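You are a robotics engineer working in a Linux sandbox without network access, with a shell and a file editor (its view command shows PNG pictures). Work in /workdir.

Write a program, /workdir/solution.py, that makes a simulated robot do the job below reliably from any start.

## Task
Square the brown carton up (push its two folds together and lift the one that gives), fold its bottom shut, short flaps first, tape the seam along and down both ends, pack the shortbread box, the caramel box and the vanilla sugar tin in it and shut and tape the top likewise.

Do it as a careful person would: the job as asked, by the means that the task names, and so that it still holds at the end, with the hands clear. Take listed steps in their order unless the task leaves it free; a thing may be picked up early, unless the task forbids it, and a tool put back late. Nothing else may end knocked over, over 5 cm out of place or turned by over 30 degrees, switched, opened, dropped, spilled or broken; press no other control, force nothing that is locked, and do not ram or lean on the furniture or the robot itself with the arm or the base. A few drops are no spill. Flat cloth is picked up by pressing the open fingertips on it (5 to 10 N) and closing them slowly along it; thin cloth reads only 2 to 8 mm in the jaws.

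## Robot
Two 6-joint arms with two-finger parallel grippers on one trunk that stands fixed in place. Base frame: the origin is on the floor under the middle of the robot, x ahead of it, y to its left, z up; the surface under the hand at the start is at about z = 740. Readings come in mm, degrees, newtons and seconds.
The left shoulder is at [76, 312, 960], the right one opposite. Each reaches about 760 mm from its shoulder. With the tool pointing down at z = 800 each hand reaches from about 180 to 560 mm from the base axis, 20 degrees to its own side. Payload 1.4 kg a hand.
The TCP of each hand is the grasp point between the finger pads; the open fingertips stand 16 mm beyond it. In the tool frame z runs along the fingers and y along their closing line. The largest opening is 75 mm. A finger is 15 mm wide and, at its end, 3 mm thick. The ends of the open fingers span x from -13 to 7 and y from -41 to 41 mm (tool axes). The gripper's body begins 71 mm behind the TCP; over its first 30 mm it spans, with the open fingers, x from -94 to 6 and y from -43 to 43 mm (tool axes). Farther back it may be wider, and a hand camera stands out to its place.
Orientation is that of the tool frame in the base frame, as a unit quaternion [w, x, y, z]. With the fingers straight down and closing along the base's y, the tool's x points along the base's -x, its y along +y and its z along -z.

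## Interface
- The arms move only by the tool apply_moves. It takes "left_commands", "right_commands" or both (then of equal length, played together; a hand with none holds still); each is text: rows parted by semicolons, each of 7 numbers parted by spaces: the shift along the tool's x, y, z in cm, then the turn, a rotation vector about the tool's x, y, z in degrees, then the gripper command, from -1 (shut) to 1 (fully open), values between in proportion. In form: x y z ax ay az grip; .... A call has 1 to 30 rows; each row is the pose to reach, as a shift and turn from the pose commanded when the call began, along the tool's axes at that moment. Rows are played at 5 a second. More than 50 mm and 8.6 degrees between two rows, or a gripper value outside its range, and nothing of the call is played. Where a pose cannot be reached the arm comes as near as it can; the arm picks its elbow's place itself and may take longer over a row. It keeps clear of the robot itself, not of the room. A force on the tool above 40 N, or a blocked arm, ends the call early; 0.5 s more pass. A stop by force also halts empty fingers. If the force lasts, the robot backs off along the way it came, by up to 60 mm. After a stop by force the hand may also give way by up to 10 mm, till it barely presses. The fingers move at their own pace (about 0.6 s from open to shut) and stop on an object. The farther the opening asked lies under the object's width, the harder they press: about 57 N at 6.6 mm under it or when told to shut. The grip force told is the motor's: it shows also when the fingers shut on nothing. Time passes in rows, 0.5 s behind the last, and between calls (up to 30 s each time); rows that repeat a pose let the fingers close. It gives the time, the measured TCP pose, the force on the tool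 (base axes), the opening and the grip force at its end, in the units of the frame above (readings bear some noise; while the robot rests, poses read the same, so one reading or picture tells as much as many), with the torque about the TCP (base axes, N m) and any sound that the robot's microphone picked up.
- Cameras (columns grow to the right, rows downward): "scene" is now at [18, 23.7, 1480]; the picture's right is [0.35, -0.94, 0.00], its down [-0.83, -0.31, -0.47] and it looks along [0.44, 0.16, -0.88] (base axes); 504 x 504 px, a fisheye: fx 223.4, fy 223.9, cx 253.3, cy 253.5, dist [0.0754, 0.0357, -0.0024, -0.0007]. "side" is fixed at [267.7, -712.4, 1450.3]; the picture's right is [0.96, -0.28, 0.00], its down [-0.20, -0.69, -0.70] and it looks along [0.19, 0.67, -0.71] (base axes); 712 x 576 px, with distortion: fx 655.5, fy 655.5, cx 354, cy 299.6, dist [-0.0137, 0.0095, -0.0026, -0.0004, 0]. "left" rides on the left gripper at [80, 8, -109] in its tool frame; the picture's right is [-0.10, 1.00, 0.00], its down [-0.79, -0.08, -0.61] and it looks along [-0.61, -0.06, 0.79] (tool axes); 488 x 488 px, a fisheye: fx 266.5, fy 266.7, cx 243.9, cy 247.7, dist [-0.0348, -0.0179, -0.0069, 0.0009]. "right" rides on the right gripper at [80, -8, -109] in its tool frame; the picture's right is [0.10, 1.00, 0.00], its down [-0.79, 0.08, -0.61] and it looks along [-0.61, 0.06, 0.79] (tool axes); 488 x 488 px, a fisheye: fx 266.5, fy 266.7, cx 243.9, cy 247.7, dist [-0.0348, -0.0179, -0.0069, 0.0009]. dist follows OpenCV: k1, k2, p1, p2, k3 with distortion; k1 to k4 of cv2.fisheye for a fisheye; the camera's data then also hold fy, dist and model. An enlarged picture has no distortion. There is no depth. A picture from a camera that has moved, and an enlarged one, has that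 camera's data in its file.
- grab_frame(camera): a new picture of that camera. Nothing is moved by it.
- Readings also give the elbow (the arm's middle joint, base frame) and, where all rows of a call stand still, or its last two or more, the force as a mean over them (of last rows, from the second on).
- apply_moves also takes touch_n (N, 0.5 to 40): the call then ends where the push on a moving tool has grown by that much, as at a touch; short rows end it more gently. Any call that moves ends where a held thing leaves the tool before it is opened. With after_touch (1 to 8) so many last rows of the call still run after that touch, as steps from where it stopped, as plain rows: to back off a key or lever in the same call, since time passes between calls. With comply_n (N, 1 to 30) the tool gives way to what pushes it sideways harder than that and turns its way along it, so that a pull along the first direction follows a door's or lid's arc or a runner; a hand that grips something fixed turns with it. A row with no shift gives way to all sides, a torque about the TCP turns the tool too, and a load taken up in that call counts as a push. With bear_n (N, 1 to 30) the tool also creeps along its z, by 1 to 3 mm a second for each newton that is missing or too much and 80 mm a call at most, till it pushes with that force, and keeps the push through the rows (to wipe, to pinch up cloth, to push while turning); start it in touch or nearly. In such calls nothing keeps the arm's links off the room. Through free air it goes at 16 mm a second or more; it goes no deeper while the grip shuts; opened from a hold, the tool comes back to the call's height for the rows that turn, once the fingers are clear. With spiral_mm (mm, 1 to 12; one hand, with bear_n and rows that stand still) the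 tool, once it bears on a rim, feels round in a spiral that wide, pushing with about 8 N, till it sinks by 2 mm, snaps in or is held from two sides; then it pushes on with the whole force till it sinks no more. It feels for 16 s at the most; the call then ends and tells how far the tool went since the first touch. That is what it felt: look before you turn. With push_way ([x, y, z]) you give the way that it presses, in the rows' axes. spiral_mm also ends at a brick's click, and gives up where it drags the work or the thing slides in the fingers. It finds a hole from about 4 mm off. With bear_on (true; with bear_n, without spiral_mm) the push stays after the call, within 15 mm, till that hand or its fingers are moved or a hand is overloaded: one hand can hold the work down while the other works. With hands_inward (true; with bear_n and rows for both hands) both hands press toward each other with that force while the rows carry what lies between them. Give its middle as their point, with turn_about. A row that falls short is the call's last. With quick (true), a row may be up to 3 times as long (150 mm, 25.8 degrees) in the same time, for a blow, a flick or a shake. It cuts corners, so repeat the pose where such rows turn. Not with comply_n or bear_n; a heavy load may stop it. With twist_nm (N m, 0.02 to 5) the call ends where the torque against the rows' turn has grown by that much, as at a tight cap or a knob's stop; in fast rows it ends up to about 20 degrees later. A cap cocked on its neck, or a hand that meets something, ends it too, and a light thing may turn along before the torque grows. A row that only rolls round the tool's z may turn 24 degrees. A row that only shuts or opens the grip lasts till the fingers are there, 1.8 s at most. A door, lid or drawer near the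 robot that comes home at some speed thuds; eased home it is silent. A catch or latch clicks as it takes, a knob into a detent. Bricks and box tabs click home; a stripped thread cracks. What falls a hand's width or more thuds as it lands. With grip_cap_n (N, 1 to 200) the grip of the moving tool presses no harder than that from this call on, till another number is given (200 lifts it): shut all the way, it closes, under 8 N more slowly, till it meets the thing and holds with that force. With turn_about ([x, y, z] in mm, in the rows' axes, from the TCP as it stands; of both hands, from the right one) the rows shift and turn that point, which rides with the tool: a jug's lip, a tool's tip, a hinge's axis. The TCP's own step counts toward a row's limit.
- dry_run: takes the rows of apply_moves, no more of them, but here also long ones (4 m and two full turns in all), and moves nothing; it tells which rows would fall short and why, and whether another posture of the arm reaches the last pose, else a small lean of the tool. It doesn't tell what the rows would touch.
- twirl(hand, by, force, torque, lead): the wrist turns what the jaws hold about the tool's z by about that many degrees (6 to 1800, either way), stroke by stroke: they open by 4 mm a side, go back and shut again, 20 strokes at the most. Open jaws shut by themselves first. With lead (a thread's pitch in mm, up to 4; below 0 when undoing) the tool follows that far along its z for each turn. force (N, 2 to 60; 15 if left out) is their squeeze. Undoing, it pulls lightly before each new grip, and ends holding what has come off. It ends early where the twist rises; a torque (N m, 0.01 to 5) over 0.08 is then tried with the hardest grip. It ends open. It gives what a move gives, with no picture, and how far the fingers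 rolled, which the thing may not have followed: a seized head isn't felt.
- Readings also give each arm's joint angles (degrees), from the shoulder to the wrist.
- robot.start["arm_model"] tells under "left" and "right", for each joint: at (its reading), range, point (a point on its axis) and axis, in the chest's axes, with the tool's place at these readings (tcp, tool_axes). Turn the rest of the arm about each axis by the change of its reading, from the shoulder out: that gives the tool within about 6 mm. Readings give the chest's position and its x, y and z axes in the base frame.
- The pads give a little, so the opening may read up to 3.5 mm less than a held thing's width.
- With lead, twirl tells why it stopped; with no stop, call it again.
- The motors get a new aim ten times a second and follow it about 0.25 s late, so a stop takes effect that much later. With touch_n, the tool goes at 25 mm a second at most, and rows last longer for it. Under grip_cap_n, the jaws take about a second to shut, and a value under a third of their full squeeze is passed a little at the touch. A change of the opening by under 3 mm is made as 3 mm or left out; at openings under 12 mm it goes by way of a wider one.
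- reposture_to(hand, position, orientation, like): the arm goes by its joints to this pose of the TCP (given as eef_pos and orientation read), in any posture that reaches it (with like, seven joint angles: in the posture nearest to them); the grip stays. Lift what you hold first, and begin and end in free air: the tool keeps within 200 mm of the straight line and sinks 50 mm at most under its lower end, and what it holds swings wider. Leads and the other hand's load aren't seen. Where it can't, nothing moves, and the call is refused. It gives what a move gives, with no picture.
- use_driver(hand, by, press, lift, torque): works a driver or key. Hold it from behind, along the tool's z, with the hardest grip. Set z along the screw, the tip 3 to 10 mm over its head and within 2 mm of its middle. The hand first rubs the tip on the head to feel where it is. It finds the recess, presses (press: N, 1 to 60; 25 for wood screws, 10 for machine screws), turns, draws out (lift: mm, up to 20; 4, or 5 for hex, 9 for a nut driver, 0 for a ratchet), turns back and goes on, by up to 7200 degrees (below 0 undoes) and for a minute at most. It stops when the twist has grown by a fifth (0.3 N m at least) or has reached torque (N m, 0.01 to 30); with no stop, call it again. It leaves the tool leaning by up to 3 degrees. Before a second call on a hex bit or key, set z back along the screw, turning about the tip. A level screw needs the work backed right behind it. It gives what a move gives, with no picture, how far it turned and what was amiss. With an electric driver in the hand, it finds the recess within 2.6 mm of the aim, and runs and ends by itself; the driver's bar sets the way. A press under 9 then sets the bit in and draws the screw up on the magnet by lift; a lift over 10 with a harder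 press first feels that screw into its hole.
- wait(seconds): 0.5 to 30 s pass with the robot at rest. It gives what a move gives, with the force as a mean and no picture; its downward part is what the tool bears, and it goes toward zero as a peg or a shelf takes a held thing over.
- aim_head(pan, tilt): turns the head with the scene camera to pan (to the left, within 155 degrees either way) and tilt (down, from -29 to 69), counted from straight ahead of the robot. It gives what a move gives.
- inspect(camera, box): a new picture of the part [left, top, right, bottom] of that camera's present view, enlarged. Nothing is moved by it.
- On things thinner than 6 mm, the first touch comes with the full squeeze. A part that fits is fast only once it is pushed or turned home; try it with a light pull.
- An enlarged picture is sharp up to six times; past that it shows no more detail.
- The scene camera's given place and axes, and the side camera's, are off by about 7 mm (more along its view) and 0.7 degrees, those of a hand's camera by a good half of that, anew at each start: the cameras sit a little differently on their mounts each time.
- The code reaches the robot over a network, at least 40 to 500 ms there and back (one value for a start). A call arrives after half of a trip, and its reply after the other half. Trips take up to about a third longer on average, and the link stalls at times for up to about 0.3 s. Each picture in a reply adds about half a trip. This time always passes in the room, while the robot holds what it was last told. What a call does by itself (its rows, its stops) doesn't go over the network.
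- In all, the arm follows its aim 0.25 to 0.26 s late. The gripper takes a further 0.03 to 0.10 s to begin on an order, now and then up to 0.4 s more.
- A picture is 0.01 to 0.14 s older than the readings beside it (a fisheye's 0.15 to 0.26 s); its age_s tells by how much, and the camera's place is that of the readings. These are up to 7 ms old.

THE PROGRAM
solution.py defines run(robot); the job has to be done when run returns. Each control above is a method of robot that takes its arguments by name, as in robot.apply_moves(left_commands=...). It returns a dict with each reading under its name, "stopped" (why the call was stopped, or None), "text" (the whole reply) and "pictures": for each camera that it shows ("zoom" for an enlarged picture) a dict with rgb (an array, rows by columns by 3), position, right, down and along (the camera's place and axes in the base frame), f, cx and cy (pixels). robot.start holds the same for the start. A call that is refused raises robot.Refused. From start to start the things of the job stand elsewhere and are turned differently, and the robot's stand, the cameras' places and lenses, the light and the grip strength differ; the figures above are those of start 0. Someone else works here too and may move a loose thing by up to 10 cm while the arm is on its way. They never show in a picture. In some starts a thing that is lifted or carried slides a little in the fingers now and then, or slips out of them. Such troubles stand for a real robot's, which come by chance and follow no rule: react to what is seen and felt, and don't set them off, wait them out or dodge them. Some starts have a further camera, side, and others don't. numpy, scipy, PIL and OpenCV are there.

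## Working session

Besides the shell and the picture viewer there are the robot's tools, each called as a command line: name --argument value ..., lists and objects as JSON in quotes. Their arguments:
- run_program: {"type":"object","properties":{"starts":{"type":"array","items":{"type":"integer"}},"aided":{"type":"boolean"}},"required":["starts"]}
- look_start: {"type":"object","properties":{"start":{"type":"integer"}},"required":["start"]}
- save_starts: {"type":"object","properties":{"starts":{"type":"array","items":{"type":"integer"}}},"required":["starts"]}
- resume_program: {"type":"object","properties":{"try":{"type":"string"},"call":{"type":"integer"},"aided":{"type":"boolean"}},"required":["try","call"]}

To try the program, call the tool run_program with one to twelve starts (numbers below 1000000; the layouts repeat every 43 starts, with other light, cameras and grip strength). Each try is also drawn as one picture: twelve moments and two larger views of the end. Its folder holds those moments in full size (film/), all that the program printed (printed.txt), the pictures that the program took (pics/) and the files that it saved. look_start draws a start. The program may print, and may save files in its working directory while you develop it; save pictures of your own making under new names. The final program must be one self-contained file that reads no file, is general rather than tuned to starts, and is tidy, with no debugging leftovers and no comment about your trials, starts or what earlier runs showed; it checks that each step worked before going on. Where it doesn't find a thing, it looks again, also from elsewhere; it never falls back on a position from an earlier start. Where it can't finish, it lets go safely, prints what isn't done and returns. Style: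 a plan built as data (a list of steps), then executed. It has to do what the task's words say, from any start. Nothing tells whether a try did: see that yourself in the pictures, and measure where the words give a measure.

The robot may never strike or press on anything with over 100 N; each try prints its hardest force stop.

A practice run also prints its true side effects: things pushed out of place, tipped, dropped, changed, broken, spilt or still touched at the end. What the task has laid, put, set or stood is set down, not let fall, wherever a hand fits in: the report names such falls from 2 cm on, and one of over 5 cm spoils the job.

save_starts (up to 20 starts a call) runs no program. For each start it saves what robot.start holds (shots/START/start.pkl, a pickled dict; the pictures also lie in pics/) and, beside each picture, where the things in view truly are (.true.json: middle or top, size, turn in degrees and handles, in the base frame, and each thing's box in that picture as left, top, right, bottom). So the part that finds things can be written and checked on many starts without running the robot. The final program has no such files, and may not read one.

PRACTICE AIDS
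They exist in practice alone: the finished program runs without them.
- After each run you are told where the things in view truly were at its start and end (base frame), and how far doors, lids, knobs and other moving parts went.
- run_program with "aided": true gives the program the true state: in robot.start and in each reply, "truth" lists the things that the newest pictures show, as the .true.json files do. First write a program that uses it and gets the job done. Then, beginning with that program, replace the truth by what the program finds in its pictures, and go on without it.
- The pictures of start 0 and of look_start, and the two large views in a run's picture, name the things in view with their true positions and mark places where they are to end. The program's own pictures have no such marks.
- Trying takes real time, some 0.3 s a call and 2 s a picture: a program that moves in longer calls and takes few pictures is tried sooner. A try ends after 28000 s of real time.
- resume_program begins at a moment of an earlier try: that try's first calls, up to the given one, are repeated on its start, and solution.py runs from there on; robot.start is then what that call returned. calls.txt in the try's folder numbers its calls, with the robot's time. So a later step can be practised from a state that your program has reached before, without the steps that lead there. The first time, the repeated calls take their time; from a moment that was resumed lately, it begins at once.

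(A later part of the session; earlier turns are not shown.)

run_program --starts '[54,15,22,28]' --aided true

```text
start 54: the program ran to its end; ended at 1845 s after 658 calls; force stops 0; side effects: none; picture: runs/118_start54/film.png
truly, at the start (base frame, mm): brown carton middle [506.0, -106.0, 742.0], turned -99.0 degrees; shortbread box middle [538.0, 295.0, 769.0], turned 156.0 degrees; brown carton inside top [462.0, -100.0, 818.0], turned -99.0 degrees; caramel box middle [497.0, 199.0, 766.0], turned 160.0 degrees; vanilla sugar tin middle [446.0, 105.0, 768.0], turned 164.0 degrees; brown carton back bottom flap middle [396.0, -241.0, 751.0], turned to 0.0 degrees (shut 90.0, open 0.0); brown carton front bottom flap middle [418.0, -93.0, 742.0], turned to 0.0 degrees (shut 90.0, open 0.0); brown carton left bottom flap middle [428.0, -59.0, 748.0], turned to 0.0 degrees (shut 90.0, open 0.0); brown carton back wall middle [484.0, -255.0, 751.0], turned to 178.0 degrees (shut 90.0, open 0.0); brown carton left wall middle [512.0, -72.0, 748.0], turned to 2.0 degrees (shut 90.0, open 0.0); brown carton back top flap middle [572.0, -268.0, 751.0], turned to 0.0 degrees (shut 90.0, open 0.0); brown carton front top flap middle [594.0, -119.0, 742.0], turned to 0.0 degrees (shut 90.0, open 0.0); brown carton left top flap middle [596.0, -84.0, 748.0], turned to 0.0 degrees (shut 90.0, open 0.0); sweets board middle [497.0, 199.0, 744.0], turned 160.0 degrees
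truly, at the end (base frame, mm): brown carton middle [545.0, -72.0, 792.0], turned -42.0 degrees; shortbread box middle [459.0, -149.0, 767.0], turned -45.0 degrees; brown carton inside top [494.0, -129.0, 748.0], turned -42.0 degrees; caramel box middle [521.0, -109.0, 765.0], turned 139.0 degrees; vanilla sugar tin middle [481.0, -141.0, 806.0], turned -132.0 degrees
truly, parts that move: brown carton back bottom flap turns from 90 (shut) to 0 (open) degrees: 0 at the start, -6.6 to 90.3 on the way, 90 at the end; brown carton front bottom flap turns from 90 (shut) to 0 (open) degrees: 0 at the start, -0.6 to 90.4 on the way, 90 at the end; brown carton left bottom flap turns from 90 (shut) to 0 (open) degrees: 0 at the start, 0 to 151.6 on the way, 89.7 at the end; brown carton back wall turns from 90 (shut) to 0 (open) degrees: 178 at the start, 47.2 to 178 on the way, 91.6 at the end; brown carton left wall turns from 90 (shut) to 0 (open) degrees: 2 at the start, 2 to 132.8 on the way, 88.4 at the end; brown carton back top flap turns from 90 (shut) to 0 (open) degrees: 0 at the start, -1.4 to 90.3 on the way, 90.1 at the end; brown carton front top flap turns from 90 (shut) to 0 (open) degrees: 0 at the start, -29.3 to 90.3 on the way, 90.3 at the end; brown carton left top flap turns from 90 (shut) to 0 (open) degrees: 0 at the start, 0 to 132.4 on the way, 90 at the end
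42 t90 bb=90 fb=90 lb=90 rb=90 bt=53 ft=53 lt=88 rt=90 lw=88 
== 23 tape the top along and down both ends [0] call 575 t 1632 cpu 119
  plan taping ('11', (15, (50, 0), (0, 60, -70)))
  plan taping ('11', (15, (50, 0), (0, 60, -70)))
  see tape gun (549 -530 37) sc 0.64  err (-13.0 4.8 0.3)
  see tape gun (563 -540 37) sc 0.69  err (0.6 -5.3 0.8)
  see tape gun (565 -539 39) sc 0.68  err (3.4 -4.0 3.0)
TROUBLE Trouble("out of the right arm's reach") @ ['tape', 'take_gun', 'hover', 'travel']
 <> c(545 -72 792) y-42 t90 bb=90 fb=90 lb=90 rb=90 bt=53 ft=53 lt=88 rt=90 lw=88 
  see carton (491 -132 137) sc 0.33 sk90  err (-4.1 -1.5 -0.3)
== 23 tape the top along and down both ends [1] call 589 t 1660 cpu 121
  plan taping ('14', (15, (50, 0), (0, 60, -62)))
  plan taping ('14', (15, (50, 0), (0, 60, -62)))
  see tape gun (549 -530 37) sc 0.69  err (-13.0 4.8 0.6)
  see tape gun (564 -538 37) sc 0.70  err (2.0 -2.6 0.8)
  see tape gun (564 -538 37) sc 0.68  err (2.0 -3.2 0.5)
  plan taping ('14', (15, (50, 0), (0, 60, -62)))
  see carton (489 -130 137) sc 0.27 sk90  err (-6.0 0.5 -0.3)
hold    L(434 -72 843) F(-3 2 16) o24.6
 <> c(545 -72 792) y-42 t90 bb=90 fb=90 lb=90 rb=90 bt=90 ft=90 lt=90 rt=90 lw=88 
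   at (80 -5 -1)
    grip 0.70 moved (2 7)
   ! 610 heard: rip, snap, rip, rip
   roll (-123, -5, 105, 5, 0) rsrr roller(-128 0 -10) slant 105 F(-6 1 -4)
   roll (-55, 16, 80, 1, 7) rr roller(-44 5 10) slant 82 F(-3 -1 3)
    grip 0.68 moved (0 0)
   roll (95, 16, 38, 1, 7) rrrrrrrr roller(97 3 10) slant 39 F(-1 0 4)
    grip 0.70 moved (0 0)
   roll (123, 6, 38, 0, 2)  roller(126 5 -5) slant 39 F(0 0 -3)
   ! 624 heard: rip, rip, snap, rip
   roll (123, -58, 38, -7, 1) rrsr roller(113 13 -59) slant 36 F(6 -0 -3)
   ! 625 heard: snap
   roll (123, -58, 57, -5, 0) s roller(115 4 -55) slant 55 F(7 -1 -3)
   roll (160, 40, 55, 0, 0)  roller(157 -2 40) slant 54 F(-1 0 -5)
    grip 0.72 moved (7 1)
  see carton (488 -130 137) sc 0.31 sk90  err (-6.6 0.5 -0.3)
   tape (0.24 0.10 0.15 0.14 0.16 0.26 0.34 0.42 0.39)
   tape (0.24 0.10 0.15 0.14 0.16 0.26 0.34 0.42 0.39)
   tape (0.73 0.84 0.79)
== 24 put the tape gun back [0] call 638 t 1805 cpu 125
  see tape gun (548 -535 38) sc 0.69  err (-12.7 4.3 0.4)
  see tape gun (562 -541 37) sc 0.53  err (0.9 -1.8 -0.4)
  see tape gun (563 -542 37) sc 0.52  err (1.6 -3.1 -0.4)
    grip 0.39 moved (2 17)
  see tape gun (610 -555 3) sc 0.68  err (-12.1 6.1 -0.4)
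== 25 take the hands clear [0] call 658 t 1844 cpu 126
FINISHED

start 15: the program ran to its end; ended at 1649 s after 598 calls; force stops 0; side effects: none; picture: runs/118_start15/film.png
truly, at the start (base frame, mm): brown carton middle [353.0, -156.0, 742.0], turned -92.0 degrees; shortbread box middle [426.0, 155.0, 769.0], turned 106.0 degrees; brown carton inside top [309.0, -154.0, 818.0], turned -92.0 degrees; caramel box middle [326.0, 124.0, 766.0], turned 110.0 degrees; vanilla sugar tin middle [222.0, 102.0, 768.0], turned 114.0 degrees; brown carton left bottom flap middle [270.0, -117.0, 748.0], turned to 0.0 degrees (shut 90.0, open 0.0); brown carton front bottom flap middle [264.0, -152.0, 742.0], turned to 0.0 degrees (shut 90.0, open 0.0); brown carton left wall middle [354.0, -120.0, 748.0], turned to 2.0 degrees (shut 90.0, open 0.0); brown carton back bottom flap middle [258.0, -302.0, 751.0], turned to 0.0 degrees (shut 90.0, open 0.0); brown carton back wall middle [347.0, -305.0, 751.0], turned to 178.0 degrees (shut 90.0, open 0.0); brown carton left top flap middle [439.0, -124.0, 748.0], turned to 0.0 degrees (shut 90.0, open 0.0); brown carton front top flap middle [442.0, -159.0, 742.0], turned to 0.0 degrees (shut 90.0, open 0.0); brown carton right bottom flap middle [261.0, -337.0, 744.0], turned to -0.0 degrees (shut 90.0, open 0.0); brown carton right wall middle [346.0, -341.0, 744.0], turned to 2.0 degrees (shut 90.0, open 0.0); brown carton back top flap middle [436.0, -309.0, 751.0], turned to 0.0 degrees (shut 90.0, open 0.0); brown carton right top flap middle [431.0, -344.0, 744.0], turned to -0.0 degrees (shut 90.0, open 0.0)
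truly, at the end (base frame, mm): brown carton middle [469.0, -159.0, 792.0], turned -52.0 degrees; shortbread box middle [385.0, -247.0, 767.0], turned -49.0 degrees; brown carton inside top [409.0, -206.0, 748.0], turned -52.0 degrees; caramel box middle [439.0, -191.0, 765.0], turned 131.0 degrees; vanilla sugar tin middle [402.0, -208.0, 805.0], turned -140.0 degrees; red tape gun middle [460.0, -585.0, 778.0], turned -1.0 degrees; tape board middle [475.0, -585.0, 744.0], turned -95.0 degrees; brown carton back wall middle [346.0, -251.0, 792.0], turned to 88.8 degrees (shut 90.0, open 0.0); brown carton back top flap middle [376.0, -227.0, 843.0], turned to 90.0 degrees (shut 90.0, open 0.0); brown carton right top flap middle [454.0, -262.0, 839.0], turned to 90.0 degrees (shut 90.0, open 0.0); brown carton right wall middle [477.0, -293.0, 792.0], turned to 91.2 degrees (shut 90.0, open 0.0)
truly, parts that move: brown carton left bottom flap turns from 90 (shut) to 0 (open) degrees: 0 at the start, 0 to 149.5 on the way, 89.7 at the end; brown carton front bottom flap turns from 90 (shut) to 0 (open) degrees: 0 at the start, -1.5 to 90.3 on the way, 90 at the end; brown carton left wall turns from 90 (shut) to 0 (open) degrees: 2 at the start, 2 to 132.9 on the way, 91.2 at the end; brown carton back bottom flap turns from 90 (shut) to 0 (open) degrees: 0 at the start, -29.8 to 90.4 on the way, 90 at the end; brown carton back wall turns from 90 (shut) to 0 (open) degrees: 178 at the start, 47.1 to 178 on the way, 88.8 at the end; brown carton left top flap turns from 90 (shut) to 0 (open) degrees: 0 at the start, 0 to 150.9 on the way, 91.2 at the end; brown carton front top flap turns from 90 (shut) to 0 (open) degrees: 0 at the start, -19.1 to 90.3 on the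 way, 90.3 at the end; brown carton right bottom flap turns from 90 (shut) to 0 (open) degrees: -0 at the start, -0 to 151.6 on the way, 89.7 at the end
 115
  plan taping ('8', (35, (50, 0), (0, 60, -70)))
  plan folding ('10', ('right', 60, 0, 22))
  plan folding ('10', ('right', 60, 0, 22))
  see carton (409 -202 127) sc 0.33 sk90  err (0.9 0.6 0.4)
folded  R(414 -168 841) F(0 -0 12) <> c(468 -160 792) y-53 t90 bb=90 fb=90 lb=90 rb=90 bt=58 ft=90 lt=91 rt=90 lw=91 
  see carton (406 -205 127) sc 0.35 sk90  err (0.6 0.4 -0.1)
   rest (94, 50, 88, 56) 90
 <> c(468 -160 792) y-53 t90 bb=90 fb=90 lb=90 rb=90 bt=53 ft=53 lt=91 rt=88 lw=91 
== 23 tape the top along and down both ends [0] call 514 t 1440 cpu 116
  plan taping ('8', (35, (50, 0), (0, 60, -62)))
  plan taping ('8', (35, (50, 0), (0, 60, -62)))
  see tape gun (427 -567 13) sc 0.66  err (-4.3 8.0 -7.3)
  plan parking ('11', ([396.7 -567.0 778.0 | x 0.97 0.23 0.00],))
  see tape gun (436 -576 20) sc 0.68  err (5.2 -0.9 -0.2)
  see tape gun (436 -575 20) sc 0.74  err (5.2 -0.3 -0.2)
    grip 0.18 moved (17 20)
  see tape gun (391 -567 13) sc 0.76  err (-2.4 4.0 0.2)
  see tape gun (391 -571 13) sc 0.71  err (-1.6 -0.1 -0.4)
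  plan taping ('8', (35, (50, 0), (0, 60, -62)))
  see carton (405 -204 127) sc 0.45 sk90  err (-0.0 1.0 0.2)
hold    L(355 -138 844) F(-1 0 15) o25.0
 <> c(467 -160 792) y-53 t90 bb=90 fb=90 lb=90 rb=90 bt=90 ft=90 lt=91 rt=90 lw=91 
   at (83 1 0)
    grip 0.80 moved (7 2)
   ! 552 heard: rip, snap, rip, rip
   roll (-123, -5, 105, 5, 0) rsrr roller(-120 4 -11) slant 106 F(-5 0 -6)
   roll (-55, 16, 80, 1, 7) rrr roller(-48 1 14) slant 81 F(-1 0 3)
    grip 0.74 moved (0 1)
   roll (95, 16, 38, 1, 7) rrrrrrrr roller(104 -8 13) slant 40 F(-3 0 2)
    grip 0.76 moved (1 0)
   roll (123, 6, 38, 0, 2)  roller(132 5 -10) slant 41 F(-1 0 -5)
   ! 567 heard: rip, rip, snap, rip
   roll (123, -58, 38, -7, 1) rrsr roller(114 23 -63) slant 37 F(5 0 -4)
   ! 568 heard: snap
   roll (123, -58, 57, -5, 0) s roller(119 5 -54) slant 55 F(6 2 -3)
   roll (160, 40, 55, 0, 0)  roller(158 1 38) slant 55 F(-1 0 -5)
    grip 0.73 moved (0 1)
  see carton (406 -203 128) sc 0.40 sk90  err (-1.1 1.8 0.1)
   tape (0.58 0.57 0.51 0.33 0.25 0.14 0.11 0.18 0.32)
   tape (0.58 0.57 0.51 0.33 0.25 0.14 0.11 0.18 0.32)
   tape (0.71 0.74 0.73)
== 24 put the tape gun back [0] call 581 t 1618 cpu 121
  see tape gun (393 -565 20) sc 0.73  err (-2.5 3.0 -0.2)
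  see tape gun (402 -567 21) sc 0.74  err (6.4 1.0 0.7)
    grip 0.25 moved (17 13)
  see tape gun (459 -581 -1) sc 0.74  err (-1.0 3.8 -0.6)
== 25 take the hands clear [0] call 598 t 1648 cpu 123
FINISHED

start 22: the program ran to its end; ended at 1640 s after 636 calls; force stops 0; side effects: none; picture: runs/118_start22/film.png
truly, at the start (base frame, mm): brown carton middle [480.0, -207.0, 742.0], turned -86.0 degrees; shortbread box middle [477.0, 11.0, 769.0], turned 13.0 degrees; brown carton inside top [436.0, -211.0, 818.0], turned -86.0 degrees; caramel box middle [451.0, 112.0, 766.0], turned 17.0 degrees; vanilla sugar tin middle [434.0, 217.0, 768.0], turned 22.0 degrees; brown carton left bottom flap middle [393.0, -179.0, 748.0], turned to 0.0 degrees (shut 90.0, open 0.0); brown carton front bottom flap middle [392.0, -214.0, 742.0], turned to 0.0 degrees (shut 90.0, open 0.0); brown carton left wall middle [478.0, -172.0, 748.0], turned to 2.0 degrees (shut 90.0, open 0.0); brown carton back bottom flap middle [403.0, -364.0, 751.0], turned to 0.0 degrees (shut 90.0, open 0.0); sweets board middle [451.0, 112.0, 744.0], turned 17.0 degrees; brown carton back wall middle [492.0, -357.0, 751.0], turned to 178.0 degrees (shut 90.0, open 0.0); brown carton left top flap middle [562.0, -166.0, 748.0], turned to 0.0 degrees (shut 90.0, open 0.0); brown carton right bottom flap middle [410.0, -398.0, 744.0], turned to -0.0 degrees (shut 90.0, open 0.0); brown carton front top flap middle [569.0, -200.0, 742.0], turned to 0.0 degrees (shut 90.0, open 0.0); brown carton right wall middle [495.0, -392.0, 744.0], turned to 2.0 degrees (shut 90.0, open 0.0); brown carton back top flap middle [581.0, -350.0, 751.0], turned to 0.0 degrees (shut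 90.0, open 0.0)
truly, at the end (base frame, mm): brown carton middle [548.0, -191.0, 792.0], turned -53.0 degrees; shortbread box middle [458.0, -276.0, 767.0], turned 127.0 degrees; brown carton inside top [486.0, -237.0, 748.0], turned -53.0 degrees; caramel box middle [513.0, -222.0, 765.0], turned -53.0 degrees; vanilla sugar tin middle [473.0, -242.0, 806.0], turned 37.0 degrees; red tape gun middle [359.0, -615.0, 778.0], turned 10.0 degrees; tape board middle [412.0, -615.0, 744.0], turned -96.0 degrees; brown carton back top flap middle [429.0, -284.0, 881.0], turned to 3.5 degrees (shut 90.0, open 0.0); brown carton back wall middle [427.0, -286.0, 792.0], turned to 91.3 degrees (shut 90.0, open 0.0); brown carton right top flap middle [554.0, -327.0, 877.0], turned to 1.0 degrees (shut 90.0, open 0.0)
truly, parts that move: brown carton left bottom flap turns from 90 (shut) to 0 (open) degrees: 0 at the start, 0 to 151.4 on the way, 89.7 at the end; brown carton front bottom flap turns from 90 (shut) to 0 (open) degrees: 0 at the start, -0.4 to 90.4 on the way, 90 at the end; brown carton left wall turns from 90 (shut) to 0 (open) degrees: 2 at the start, 2 to 133.6 on the way, 88.7 at the end; brown carton back bottom flap turns from 90 (shut) to 0 (open) degrees: 0 at the start, -18.8 to 90.4 on the way, 90 at the end; brown carton back wall turns from 90 (shut) to 0 (open) degrees: 178 at the start, 46.4 to 178 on the way, 91.3 at the end; brown carton left top flap turns from 90 (shut) to 0 (open) degrees: 0 at the start, -1.9 to 2.4 on the way, 1.4 at the end; brown carton right bottom flap turns from 90 (shut) to 0 (open) degrees: -0 at the start, -0 to 152.3 on the way, 89.7 at the end; brown carton front top flap turns from 90 (shut) to 0 (open) degrees: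 0 at the start, -29.3 to 5.5 on the way, -6.9 at the end
38 sk90  err (-4.4 1.0 0.2)
== 17 fold the top's left short flap [5] call 575 t 1490 cpu 92
  plan folding ('15', ('right', 0, -15, 22))
  plan folding ('15', ('right', 0, -15, 22))
  see carton (519 -290 125) sc 0.33 sk90  err (-3.8 0.4 0.2)
folded  R(474 -191 900) F(-7 1 30) <> c(600 -268 792) y-56 t90 bb=90 fb=90 lb=90 rb=90 bt=4 ft=-7 lt=2 lw=89 
  see carton (536 -313 124) sc 0.21 sk90  err (-4.2 0.8 0.3)
   rest (0, 6, 4, -4) 90
 <> c(604 -270 792) y-57 t90 bb=90 fb=90 lb=90 rb=90 bt=4 ft=-7 lw=89 
  plan folding ('15', ('right', 0, -15, 22))
  plan folding ('15', ('right', 0, -15, 22))
  see carton (537 -313 124) sc 0.34 sk90  err (-3.6 0.8 0.5)
folded  R(492 -211 903) F(-8 2 29) <> c(617 -292 792) y-58 t90 bb=90 fb=90 lb=90 rb=90 bt=4 ft=-7 lt=2 lw=89 
  see carton (554 -339 122) sc 0.23 sk90  err (-4.1 1.9 0.3)
   rest (0, 6, 4, -4) 90
 <> c(623 -299 792) y-59 t90 bb=90 fb=90 lb=90 rb=90 bt=4 ft=-7 lw=89 
TROUBLE Trouble('the flap does not stay down') @ ['fold']
 <> c(623 -299 792) y-59 t90 bb=90 fb=90 lb=90 rb=90 bt=4 ft=-7 lw=89 
  see carton (554 -339 122) sc 0.36 sk90  err (-4.1 1.3 0.3)
== 17 fold the top's left short flap [6] call 600 t 1552 cpu 94
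  plan folding ('9', ('right', 0, -15, 22))
  plan folding ('10', ('right', -15, -15, 22))
  see carton (554 -339 122) sc 0.34 sk90  err (-4.1 1.3 0.5)
folded  R(523 -237 903) F(-8 3 28) <> c(639 -328 792) y-61 t90 bb=90 fb=90 lb=90 rb=90 bt=4 ft=-7 lt=2 lw=89 
  see carton (574 -374 118) sc 0.27 (retry 0.16) sk90  err (-4.9 2.4 0.6)
   rest (2, 6, 4, -4) 90
 <> c(646 -339 792) y-62 t90 bb=90 fb=90 lb=90 rb=90 bt=4 ft=-7 lw=89 
  plan folding ('3', ('right', -30, -15, 22))
  plan sealing_place [465.0 -210.0 844.0 | x -0.64 0.77 0.00]
  plan pulling ('7', 64.0, ['right'])
  see carton (573 -374 118) sc 0.34 sk90  err (-5.7 1.8 0.3)
  see carton (465 -213 129) sc 0.34 sk90  err (-3.2 0.6 0.7)
  plan folding ('15', ('right', 0, -15, 22))
  plan folding ('15', ('right', 0, -15, 22))
  see carton (464 -213 129) sc 0.34 sk90  err (-3.8 0.6 0.5)
folded  R(413 -118 902) F(-10 -2 34) <> c(544 -186 792) y-53 t90 bb=90 fb=90 lb=90 rb=90 bt=4 ft=-7 lt=2 lw=89 
  see carton (484 -238 127) sc 0.21 sk90  err (-3.2 0.6 0.3)
   rest (0, 6, 4, -4) 90
 <> c(548 -191 792) y-53 t90 bb=90 fb=90 lb=90 rb=90 bt=4 ft=-7 lw=89 
TROUBLE Trouble('the flap does not stay down') @ ['fold']
 <> c(548 -191 792) y-53 t90 bb=90 fb=90 lb=90 rb=90 bt=4 ft=-7 lw=89 
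  see carton (484 -238 127) sc 0.39 sk90  err (-3.2 0.6 0.0)
GAVE UP

start 28: the program ran to its end; ended at 1649 s after 568 calls; force stops 0; side effects: none; picture: runs/118_start28/film.png
truly, at the start (base frame, mm): brown carton middle [374.0, -103.0, 742.0], turned -90.0 degrees; shortbread box middle [460.0, 137.0, 769.0], turned 30.0 degrees; brown carton inside top [329.0, -103.0, 818.0], turned -90.0 degrees; caramel box middle [406.0, 227.0, 766.0], turned 34.0 degrees; vanilla sugar tin middle [360.0, 322.0, 768.0], turned 38.0 degrees; brown carton left bottom flap middle [289.0, -68.0, 748.0], turned to 0.0 degrees (shut 90.0, open 0.0); brown carton left wall middle [374.0, -68.0, 748.0], turned to 2.0 degrees (shut 90.0, open 0.0); brown carton front bottom flap middle [285.0, -103.0, 742.0], turned to 0.0 degrees (shut 90.0, open 0.0); brown carton left top flap middle [459.0, -68.0, 748.0], turned to 0.0 degrees (shut 90.0, open 0.0); brown carton front top flap middle [463.0, -103.0, 742.0], turned to 0.0 degrees (shut 90.0, open 0.0); brown carton back bottom flap middle [286.0, -253.0, 751.0], turned to 0.0 degrees (shut 90.0, open 0.0); brown carton back wall middle [374.0, -253.0, 751.0], turned to 178.0 degrees (shut 90.0, open 0.0); brown carton right bottom flap middle [290.0, -288.0, 744.0], turned to -0.0 degrees (shut 90.0, open 0.0); brown carton right wall middle [374.0, -288.0, 744.0], turned to 2.0 degrees (shut 90.0, open 0.0); sweets board middle [406.0, 227.0, 744.0], turned 34.0 degrees; brown carton back top flap middle [463.0, -253.0, 751.0], turned to 0.0 degrees (shut 90.0, open 0.0)
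truly, at the end (base frame, mm): brown carton middle [470.0, -116.0, 792.0], turned -50.0 degrees; shortbread box middle [390.0, -206.0, 767.0], turned -47.0 degrees; brown carton inside top [412.0, -165.0, 748.0], turned -50.0 degrees; caramel box middle [440.0, -149.0, 765.0], turned -48.0 degrees; vanilla sugar tin middle [397.0, -175.0, 806.0], turned 42.0 degrees; red tape gun middle [453.0, -553.0, 778.0], turned 10.0 degrees; tape board middle [463.0, -551.0, 744.0], turned -85.0 degrees; brown carton back wall middle [351.0, -212.0, 792.0], turned to 88.8 degrees (shut 90.0, open 0.0); brown carton back top flap middle [380.0, -188.0, 843.0], turned to 90.0 degrees (shut 90.0, open 0.0)
truly, parts that move: brown carton left bottom flap turns from 90 (shut) to 0 (open) degrees: 0 at the start, 0 to 135.1 on the way, 89.7 at the end; brown carton left wall turns from 90 (shut) to 0 (open) degrees: 2 at the start, 2 to 132.1 on the way, 91.2 at the end; brown carton front bottom flap turns from 90 (shut) to 0 (open) degrees: 0 at the start, -1.5 to 90.4 on the way, 90 at the end; brown carton left top flap turns from 90 (shut) to 0 (open) degrees: 0 at the start, 0 to 149.4 on the way, 90.3 at the end; brown carton front top flap turns from 90 (shut) to 0 (open) degrees: 0 at the start, -19.1 to 90.3 on the way, 90.3 at the end; brown carton back bottom flap turns from 90 (shut) to 0 (open) degrees: 0 at the start, -32 to 90.4 on the way, 90 at the end; brown carton back wall turns from 90 (shut) to 0 (open) degrees: 178 at the start, 47.9 to 178 on the way, 88.8 at the end; brown carton right bottom flap turns from 90 (shut) to 0 (open) degrees: -0 at the start, -0 to 150.2 on the way, 89.7 at the end
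126
  plan taping ('5', (35, (50, 0), (0, 60, -70)))
  plan folding ('15', ('right', 60, 15, 22))
  plan sealing_place [405.0 -170.0 844.0 | x -0.59 0.81 0.00]
  plan taping ('5', (35, (50, 0), (0, 60, -70)))
  plan folding ('15', ('right', 60, 15, 22))
  plan folding ('15', ('right', 60, 15, 22))
  see carton (410 -163 129) sc 0.32 sk90  err (1.5 1.2 0.0)
folded  R(408 -115 843) F(1 0 12) <> c(470 -117 792) y-51 t90 bb=90 fb=90 lb=90 rb=90 bt=60 ft=90 lt=90 rt=90 lw=91 
  see carton (409 -163 129) sc 0.36 sk90  err (0.7 1.2 0.0)
   rest (91, 50, 88, 54) 90
 <> c(470 -117 792) y-51 t90 bb=90 fb=90 lb=90 rb=90 bt=53 ft=53 lt=90 rt=88 lw=91 
== 23 tape the top along and down both ends [0] call 503 t 1458 cpu 139
  plan taping ('5', (35, (50, 0), (0, 60, -70)))
  plan sealing_place [405.0 -170.0 844.0 | x -0.59 0.81 0.00]
  plan taping ('5', (35, (50, 0), (0, 60, -70)))
  plan taping ('5', (35, (50, 0), (0, 60, -70)))
  see tape gun (413 -559 21) sc 0.69  err (-0.7 2.8 0.4)
  see tape gun (414 -562 20) sc 0.60  err (-0.1 0.2 -0.4)
  plan taping ('5', (35, (50, 0), (0, 60, -70)))
  see carton (409 -163 129) sc 0.36 sk90  err (0.7 1.2 0.3)
hold    L(362 -96 845) F(-1 1 16) o25.1
 <> c(469 -117 792) y-51 t90 bb=90 fb=90 lb=90 rb=90 bt=90 ft=90 lt=90 rt=90 lw=91 
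   at (82 -6 1)
    grip 0.70 moved (7 1)
   ! 523 heard: rip, snap, rip, rip
   roll (-123, -5, 105, 5, 0) rsrr roller(-121 2 -11) slant 106 F(-5 1 -6)
   roll (-55, 16, 80, 1, 7) rrr roller(-48 5 13) slant 81 F(-2 -1 3)
    grip 0.66 moved (0 0)
   roll (95, 16, 38, 1, 7) rrrrrrrr roller(106 -6 10) slant 41 F(-2 1 1)
    grip 0.65 moved (1 1)
   roll (123, 6, 38, 0, 2)  roller(134 -2 -7) slant 41 F(-1 -0 -4)
   ! 537 heard: rip, rip, snap, rip
   roll (123, -58, 38, -7, 1) rrsr roller(116 -2 -51) slant 36 F(6 -1 -2)
   ! 538 heard: snap
   roll (123, -58, 57, -5, 0) s roller(119 -1 -52) slant 55 F(7 -1 -2)
   roll (160, 40, 55, 0, 0)  roller(158 -0 38) slant 55 F(-1 0 -6)
    grip 0.74 moved (0 0)
  see carton (411 -162 130) sc 0.33 sk90  err (0.1 2.5 -0.1)
   tape (0.26 0.19 0.10 0.09 0.13 0.14 0.21 0.32 0.33)
   tape (0.26 0.19 0.10 0.09 0.13 0.14 0.21 0.32 0.33)
   tape (0.82 0.74 0.67)
== 24 put the tape gun back [0] call 551 t 1618 cpu 155
  see tape gun (416 -558 27) sc 0.70  err (-2.0 2.6 -0.2)
  see tape gun (425 -558 27) sc 0.60  err (6.8 3.2 0.3)
    grip 0.16 moved (3 6)
  see tape gun (453 -549 10) sc 0.71  err (-0.4 3.9 -0.6)
== 25 take the hands clear [0] call 568 t 1649 cpu 156
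FINISHED
```

```bash
cd /workdir/runs; for d in 114_start3 115_start10 115_start17 116_start18 118_start54 118_start15; do echo $d; grep "roll (" $d/printed.txt | awk '{printf "%s ", ($7 ~ /^roller/ ? "-" : $7)} END {print ""}'; done; awk '/^== 17/{on=1} on' 118_start22/printed.txt | head -30 | cut -c1-170; cat /tmp/f0.txt | grep -v "^[0-9]* motion" | cut -c1-200 | uniq -c
```

```text
114_start3
rr rr rrrrrrrr r r r s - rsrr rrr rrrrrrrr - r rsr rs - 
115_start10
rr rrr rrrrrrr - rr s - rsrr rrr rrrrrrrr - rrsr s - 
115_start17
rr rr rrrrrrr - r s - rsrr rr rrrrrrrr - rrsr s - 
116_start18
rr rr rrrrr r r s - rsrr rrr rrrrrrrr - rrsr s - 
118_start54
r rrr rrrrrrrr - rr s - rsrr rr rrrrrrrr - rrsr s - 
118_start15
rr rr rrrrrrr - rr s - rsrr rrr rrrrrrrr - rrsr s - 
== 17 fold the top's left short flap [0] call 437 t 1161 cpu 75
  plan folding ('15', ('right', 0, -15, 22))
  plan folding ('15', ('right', 0, -15, 22))
  see carton (451 -229 129) sc 0.30 sk90  err (-3.3 1.0 0.1)
folded  R(396 -133 902) F(-9 -2 35) <> c(528 -202 792) y-51 t90 bb=90 fb=90 lb=90 rb=90 bt=3 ft=-7 lt=2 lw=89 
  see carton (469 -253 129) sc 0.23 (retry 0.19) sk90  err (-3.7 0.7 0.2)
   rest (2, 6, 4, -4) 90
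 <> c(531 -205 792) y-52 t90 bb=90 fb=90 lb=90 rb=90 bt=3 ft=-7 lw=89 
  plan folding ('15', ('right', 0, -15, 22))
  plan folding ('15', ('right', 0, -15, 22))
  see carton (469 -253 129) sc 0.34 sk90  err (-3.7 0.1 0.2)
folded  R(415 -156 902) F(-10 -1 34) <> c(547 -225 792) y-53 t90 bb=90 fb=90 lb=90 rb=90 bt=3 ft=-7 lt=2 lw=89 
  see carton (487 -275 127) sc 0.20 sk90  err (-3.7 0.8 0.1)
   rest (0, 6, 4, -4) 90
 <> c(552 -228 792) y-53 t90 bb=90 fb=90 lb=90 rb=90 bt=3 ft=-7 lw=89 
TROUBLE Trouble('the flap does not stay down') @ ['fold']
 <> c(552 -228 792) y-53 t90 bb=90 fb=90 lb=90 rb=90 bt=3 ft=-7 lw=89 
  see carton (488 -275 127) sc 0.38 sk90  err (-3.1 0.8 0.1)
== 17 fold the top's left short flap [1] call 464 t 1224 cpu 78
  plan folding ('15', ('right', 0, -15, 22))
  plan folding ('15', ('right', 0, -15, 22))
  see carton (488 -276 127) sc 0.32 sk90  err (-3.3 0.2 -0.1)
folded  R(436 -178 901) F(-8 0 33) <> c(566 -250 792) y-54 t90 bb=90 fb=90 lb=90 rb=90 bt=3 ft=-7 lt=2 lw=89 
  see carton (504 -298 126) sc 0.21 sk90  err (-4.4 1.2 0.5)
   rest (0, 6, 4, -4) 90
 <> c(570 -253 792) y-54 t90 bb=90 fb=90 lb=90 rb=90 bt=3 ft=-7 lw=89 
  plan folding ('15', ('right', 0, -15, 22))
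  plan folding ('15', ('right', 0, -15, 22))
  see carton (505 -299 126) sc 0.33 sk90  err (-3.1 0.6 0.5)
folded  R(454 -200 900) F(-8 1 31) <> c(584 -277 792) y-56 t90 bb=90 fb=90 lb=90 rb=90 bt=3 ft=-7 lt=2 lw=89 
      1      reach right -4 ['_repopulate_pool', '_repopulate_pool_static', 'start', '_Popen', '__init__', '_launch', '_bootstrap', 'run', 'worker', 'mapstar', 'one', 'simulate', 'fold', 'go', 'mv']
      1      reach right -6 ['_repopulate_pool', '_repopulate_pool_static', 'start', '_Popen', '__init__', '_launch', '_bootstrap', 'run', 'worker', 'mapstar', 'one', 'simulate', 'fold', 'go', 'mv']
      1    17 21 fold the top's near long flap ERROR 
      1     ~~~~~~~~~~~~~~~^^^^^^^^^^^^^^^^^^^^^^^^^^^^^^^^^^^^^^^^^^^^^^^^^^^^^^^^^^^^^^^^^
      1                     else Pose((290, 390 * s, 1000), DOWN))
      1                     ^^^^^^^^^^^^^^^^^^^^^^^^^^^^^^^^^^^^^^
      1   File "rig.py", line 216, in travel
      1     if self.play({hand: rows + [goal]}):
      1        ~~~~~~~~~^^^^^^^^^^^^^^^^^^^^^^^
      1   File "/workdir/dev/fake.py", line 25, in play
      1     g=last.gap(p); assert g[0]<50 and g[1]<8.6,('row too long',h,g); last=p
      1                           ^^^^^^^^^^^^^^^^^^^^
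      1 AssertionError: ('row too long', 'right', (np.float64(40.71716227980137), np.float64(11.232139211187473)))
      1 
      1      reach right -6 ['_repopulate_pool', '_repopulate_pool_static', 'start', '_Popen', '__init__', '_launch', '_bootstrap', 'run', 'worker', 'mapstar', 'one', 'simulate', 'recover']
      1      reach right -6 ['_repopulate_pool', '_repopulate_pool_static', 'start', '_Popen', '__init__', '_launch', '_bootstrap', 'run', 'worker', 'mapstar', 'one', 'simulate', 'recover', 'back_off']
      1    17 21 fold the top's near long flap ERROR 
      1     ~~~~~~~~~~~~~~~^^^^^^^^^^^^^^^^^^^^^^^^^^^^^^^^^^^^^^^^^^^^^^^^^^^^^^^^^^^^^^^^^
      1                     else Pose((290, 390 * s, 1000), DOWN))
      1                     ^^^^^^^^^^^^^^^^^^^^^^^^^^^^^^^^^^^^^^
      1   File "rig.py", line 216, in travel
      1     if self.play({hand: rows + [goal]}):
      1        ~~~~~~~~~^^^^^^^^^^^^^^^^^^^^^^^
      1   File "/workdir/dev/fake.py", line 25, in play
      1     g=last.gap(p); assert g[0]<50 and g[1]<8.6,('row too long',h,g); last=p
      1                           ^^^^^^^^^^^^^^^^^^^^
      1 AssertionError: ('row too long', 'right', (np.float64(40.71716227980137), np.float64(11.232139211187473)))
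      1 
      1      reach right -6 ['_repopulate_pool', '_repopulate_pool_static', 'start', '_Popen', '__init__', '_launch', '_bootstrap', 'run', 'worker', 'mapstar', 'one', 'simulate', 'recover']
      1      reach right -6 ['_repopulate_pool', '_repopulate_pool_static', 'start', '_Popen', '__init__', '_launch', '_bootstrap', 'run', 'worker', 'mapstar', 'one', 'simulate', 'recover', 'back_off']
      1    17 21 fold the top's near long flap ERROR 
      1     ~~~~~~~~~~~~~~~^^^^^^^^^^^^^^^^^^^^^^^^^^^^^^^^^^^^^^^^^^^^^^^^^^^^^^^^^^^^^^^^^
      1                     else Pose((290, 390 * s, 1000), DOWN))
      1                     ^^^^^^^^^^^^^^^^^^^^^^^^^^^^^^^^^^^^^^
      1   File "rig.py", line 216, in travel
      1     if self.play({hand: rows + [goal]}):
      1        ~~~~~~~~~^^^^^^^^^^^^^^^^^^^^^^^
      1   File "/workdir/dev/fake.py", line 25, in play
      1     g=last.gap(p); assert g[0]<50 and g[1]<8.6,('row too long',h,g); last=p
      1                           ^^^^^^^^^^^^^^^^^^^^
      1 AssertionError: ('row too long', 'right', (np.float64(40.71716227980137), np.float64(11.232139211187473)))
      1 
      1      reach right -6 ['_repopulate_pool', '_repopulate_pool_static', 'start', '_Popen', '__init__', '_launch', '_bootstrap', 'run', 'worker', 'mapstar', 'one', 'simulate', 'recover']
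      1      reach right -6 ['_repopulate_pool', '_repopulate_pool_static', 'start', '_Popen', '__init__', '_launch', '_bootstrap', 'run', 'worker', 'mapstar', 'one', 'simulate', 'recover', 'back_off']
      1    17 21 fold the top's near long flap ERROR 
      1     ~~~~~~~~~~~~~~~^^^^^^^^^^^^^^^^^^^^^^^^^^^^^^^^^^^^^^^^^^^^^^^^^^^^^^^^^^^^^^^^^
      1                     else Pose((290, 390 * s, 1000), DOWN))
      1                     ^^^^^^^^^^^^^^^^^^^^^^^^^^^^^^^^^^^^^^
      1   File "rig.py", line 216, in travel
      1     if self.play({hand: rows + [goal]}):
      1        ~~~~~~~~~^^^^^^^^^^^^^^^^^^^^^^^
      1   File "/workdir/dev/fake.py", line 25, in play
      1     g=last.gap(p); assert g[0]<50 and g[1]<8.6,('row too long',h,g); last=p
      1                           ^^^^^^^^^^^^^^^^^^^^
      1 AssertionError: ('row too long', 'right', (np.float64(40.71716227980137), np.float64(11.232139211187473)))
      1 
      1      reach right -6 ['_repopulate_pool', '_repopulate_pool_static', 'start', '_Popen', '__init__', '_launch', '_bootstrap', 'run', 'worker', 'mapstar', 'one', 'simulate', 'recover']
      1      reach right -6 ['_repopulate_pool', '_repopulate_pool_static', 'start', '_Popen', '__init__', '_launch', '_bootstrap', 'run', 'worker', 'mapstar', 'one', 'simulate', 'recover', 'back_off']
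      1    17 21 fold the top's near long flap ERROR 
      1     ~~~~~~~~~~~~~~~^^^^^^^^^^^^^^^^^^^^^^^^^^^^^^^^^^^^^^^^^^^^^^^^^^^^^^^^^^^^^^^^^
      1                     else Pose((290, 390 * s, 1000), DOWN))
      1                     ^^^^^^^^^^^^^^^^^^^^^^^^^^^^^^^^^^^^^^
      1   File "rig.py", line 216, in travel
      1     if self.play({hand: rows + [goal]}):
      1        ~~~~~~~~~^^^^^^^^^^^^^^^^^^^^^^^
      1   File "/workdir/dev/fake.py", line 25, in play
      1     g=last.gap(p); assert g[0]<50 and g[1]<8.6,('row too long',h,g); last=p
      1                           ^^^^^^^^^^^^^^^^^^^^
      1 AssertionError: ('row too long', 'right', (np.float64(40.71716227980137), np.float64(11.232139211187473)))
      1 
      1      reach right -6 ['_repopulate_pool', '_repopulate_pool_static', 'start', '_Popen', '__init__', '_launch', '_bootstrap', 'run', 'worker', 'mapstar', 'one', 'simulate', 'recover']
      1      reach right -6 ['_repopulate_pool', '_repopulate_pool_static', 'start', '_Popen', '__init__', '_launch', '_bootstrap', 'run', 'worker', 'mapstar', 'one', 'simulate', 'recover', 'back_off']
      1    17 21 fold the top's near long flap ERROR 
      1     ~~~~~~~~~~~~~~~^^^^^^^^^^^^^^^^^^^^^^^^^^^^^^^^^^^^^^^^^^^^^^^^^^^^^^^^^^^^^^^^^
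      1                     else Pose((290, 390 * s, 1000), DOWN))
      1                     ^^^^^^^^^^^^^^^^^^^^^^^^^^^^^^^^^^^^^^
      1   File "rig.py", line 216, in travel
      1     if self.play({hand: rows + [goal]}):
      1        ~~~~~~~~~^^^^^^^^^^^^^^^^^^^^^^^
      1   File "/workdir/dev/fake.py", line 25, in play
      1     g=last.gap(p); assert g[0]<50 and g[1]<8.6,('row too long',h,g); last=p
      1                           ^^^^^^^^^^^^^^^^^^^^
      1 AssertionError: ('row too long', 'right', (np.float64(40.71716227980137), np.float64(11.232139211187473)))
      1 
      1      reach right -6 ['_repopulate_pool', '_repopulate_pool_static', 'start', '_Popen', '__init__', '_launch', '_bootstrap', 'run', 'worker', 'mapstar', 'one', 'simulate', 'recover']
      1      reach right -6 ['_repopulate_pool', '_repopulate_pool_static', 'start', '_Popen', '__init__', '_launch', '_bootstrap', 'run', 'worker', 'mapstar', 'one', 'simulate', 'recover', 'back_off']
      1    17 21 fold the top's near long flap ERROR 
      1     ~~~~~~~~~~~~~~~^^^^^^^^^^^^^^^^^^^^^^^^^^^^^^^^^^^^^^^^^^^^^^^^^^^^^^^^^^^^^^^^^
      1                     else Pose((290, 390 * s, 1000), DOWN))
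      1                     ^^^^^^^^^^^^^^^^^^^^^^^^^^^^^^^^^^^^^^
      1   File "rig.py", line 216, in travel
      1     if self.play({hand: rows + [goal]}):
      1        ~~~~~~~~~^^^^^^^^^^^^^^^^^^^^^^^
      1   File "/workdir/dev/fake.py", line 25, in play
      1     g=last.gap(p); assert g[0]<50 and g[1]<8.6,('row too long',h,g); last=p
      1                           ^^^^^^^^^^^^^^^^^^^^
      1 AssertionError: ('row too long', 'right', (np.float64(40.71716227980137), np.float64(11.232139211187473)))
      1 
      1    17 GAVE UP at 21 fold the top's near long flap
      7    19 3 square the carton up TROUBLE out of the left arm's reach ['square', 'approach', 'go_there', 'travel']
      1    19 GAVE UP at 3 square the carton up
      7    26 16 pack the vanilla sugar tin TROUBLE the vanilla sugar tin is out of reach ['pack', 'relay']
      1    26 GAVE UP at 16 pack the vanilla sugar tin
```

View /workdir/runs/118_start22/film.png

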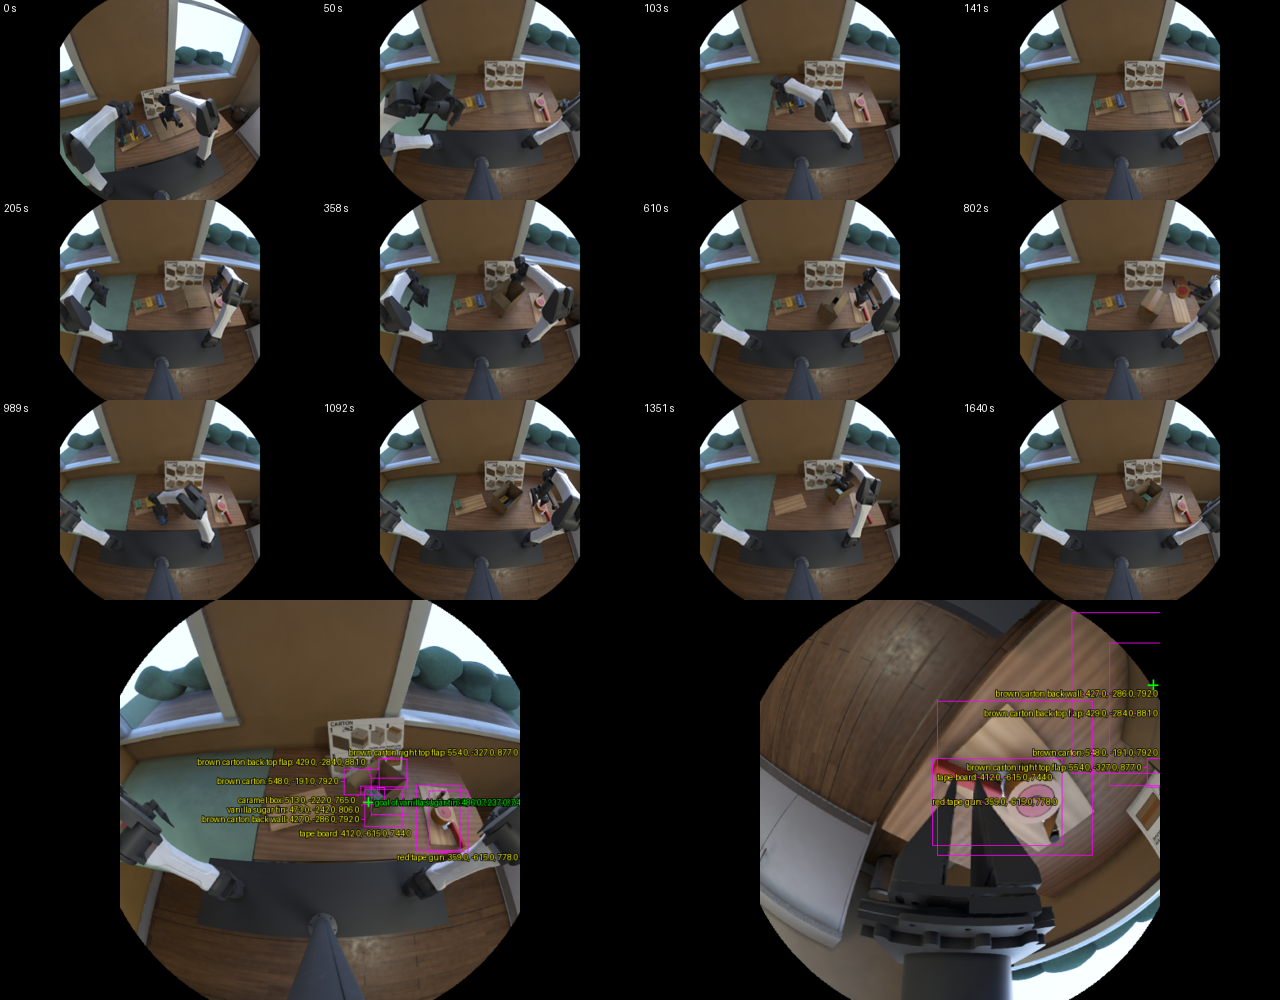

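```bash
cd /workdir/runs; awk '/^== 12/{on=1} /^== 17/{on=0} on' 118_start22/printed.txt | grep -v "^  plan\|refind\|goods\|^clamp" | cut -c1-170 | head -50; for f in /tmp/f1.txt /tmp/f2.txt; do echo $f; grep -c motion $f; grep "TROUBLE\|GAVE\|Error" $f | cut -c1-170 | uniq -c; done; pgrep -f fake.py
```

```text
== 12 roll it on to its side [0] call 294 t 818 cpu 55
  see carton (395 -271 143) sc 0.32 sk88  err (2.3 -2.2 0.2)
   tow lag ['(-9 5 0)']
tow     R(395 -214 918) F(0 -4 10) o63.9 <> c(343 -262 866) y-53 t91 bb=90 fb=90 lb=92 rb=92 bt=17 ft=-4 lw=89 
   tow lag ['(-6 2 0)']
tow     R(392 -211 919) F(0 -3 10) o63.6 <> c(341 -259 866) y-54 t91 bb=90 fb=90 lb=92 rb=92 bt=16 ft=-3 lw=89 
   tow lag ['(-2 -1 0)']
tow     R(389 -208 919) F(2 -4 10) o63.6 <> c(337 -255 866) y-54 t91 bb=90 fb=90 lb=92 rb=92 bt=14 ft=-2 lw=89 
  see carton (394 -213 126) sc 0.40 sk88  err (-2.4 0.9 0.0)
  see carton (394 -212 126) sc 0.49 sk88  err (-2.4 1.5 0.0)
   tow lag ['(2 1 0)', '(-11 4 -0)']
tow     L(399 -114 916) F(-3 2 7) R(400 -325 921) F(2 -1 6) <> c(341 -261 866) y-64 t90 bb=90 fb=90 lb=92 rb=92 bt=6 lw=89 
   tow lag ['(1 2 0)', '(-7 4 -0)']
tow     L(400 -116 916) F(-3 2 6) R(396 -324 921) F(4 -1 7) <> c(339 -261 866) y-65 t90 bb=90 fb=90 lb=92 rb=92 bt=6 lw=89 
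   tow lag ['(-0 3 0)', '(-2 4 -0)']
tow     L(400 -116 916) F(-2 1 7) R(392 -324 921) F(2 -1 4) <> c(337 -261 866) y-66 t90 bb=90 fb=90 lb=92 rb=92 bt=6 lw=89 
  see carton (402 -228 113) sc 0.31 sk88  err (-1.2 1.2 0.2)
  see carton (402 -228 113) sc 0.36 sk88  err (-0.6 1.8 0.5)
  see carton (381 -203 103) sc 0.34 sk88  err (-45.0 -8.1 0.0)
   tape (0.01 0.03 0.01 0.00 0.01 0.01 0.01 0.01 0.01)
  see carton (387 -203 13) sc 0.33 sk90 lying err (-37.6 -10.1 -0.4)
== 13 stand it on its bottom [0] call 326 t 901 cpu 64
  see carton (386 -204 13) sc 0.40 sk90 lying err (-39.0 -10.8 0.2)
  see carton (454 -224 130) sc 0.22 sk90  err (-4.0 0.3 0.3)
   flaps (-2, 6, 4, -4) 90
== 14 pack the shortbread box [0] call 337 t 936 cpu 69
   picking 15 (-1, -15, 0, 0)
picked  L(462 7 797) F(-1 0 -3) o54.0
down    L(331 5 768) F(1 1 4) o54.0
picked  R(295 -12 790) F(-0 -0 -2) o54.0
  see carton (455 -224 129) sc 0.36 sk90  err (-3.2 0.9 0.0)
down    R(431 -249 768) F(-0 -1 2) o54.0
   inside 0.26
  see carton (447 -232 130) sc 0.34 sk90  err (-2.8 1.1 0.3)
== 15 pack the caramel box [0] call 371 t 1017 cpu 71
   picking 15 (-1, 0, 0, 0)
picked  L(450 110 795) F(2 -1 -1) o49.8
down    L(322 -1 755) F(1 0 4) o49.8
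picked  R(320 -3 784) F(0 0 -2) o49.8
  see carton (447 -233 129) sc 0.31 sk90  err (-2.8 0.5 0.0)
down    R(479 -213 764) F(2 -1 5) o49.8
   inside 0.21
  see carton (451 -229 130) sc 0.33 sk90  err (-2.7 1.6 0.3)
== 16 pack the vanilla sugar tin [0] call 404 t 1091 cpu 73
   picking 15 (-1, 0, 0, 0)
picked  L(425 213 798) F(-1 -0 -1) o54.6
down    L(313 0 756) F(1 -0 2) o54.6
picked  R(312 -4 787) F(1 0 -1) o54.6
  see carton (451 -229 129) sc 0.33 sk90  err (-2.7 1.0 0.1)
down    R(434 -244 803) F(-1 0 3) o54.6
/tmp/f1.txt
30
      6    12 15 pack the caramel box TROUBLE the caramel box is out of reach ['pack', 'relay']
      1    12 GAVE UP at 15 pack the caramel box
      7 AssertionError: ('row too long', 'right', (np.float64(32.12104978607267), np.float64(8.962584359235064)))
      1    13 GAVE UP at 21 fold the top's near long flap
      7    19 3 square the carton up TROUBLE out of the left arm's reach ['square', 'approach', 'go_there', 'travel']
      1    19 GAVE UP at 3 square the carton up
      7    25 2 push the carton's folds together TROUBLE out of the left arm's reach ['make_room', 'approach', 'go_there', 'travel']
      1    25 GAVE UP at 2 push the carton's folds together
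      7    26 16 pack the vanilla sugar tin TROUBLE the vanilla sugar tin is out of reach ['pack', 'relay']
      1    26 GAVE UP at 16 pack the vanilla sugar tin
/tmp/f2.txt
30
      6    1 16 pack the vanilla sugar tin TROUBLE the vanilla sugar tin is out of reach ['pack', 'relay']
      1    1 GAVE UP at 16 pack the vanilla sugar tin
      6    11 15 pack the caramel box TROUBLE the caramel box is out of reach ['pack', 'relay']
      1    11 GAVE UP at 15 pack the caramel box
      6    12 15 pack the caramel box TROUBLE the caramel box is out of reach ['pack', 'relay']
      1    12 GAVE UP at 15 pack the caramel box
      6    22 16 pack the vanilla sugar tin TROUBLE the vanilla sugar tin is out of reach ['pack', 'relay']
      1    22 GAVE UP at 16 pack the vanilla sugar tin
      7    25 2 push the carton's folds together TROUBLE out of the left arm's reach ['make_room', 'approach', 'go_there', 'travel']
      1    25 GAVE UP at 2 push the carton's folds together
      7    26 15 pack the caramel box TROUBLE the caramel box is out of reach ['pack', 'relay']
      1    26 GAVE UP at 15 pack the caramel box
```

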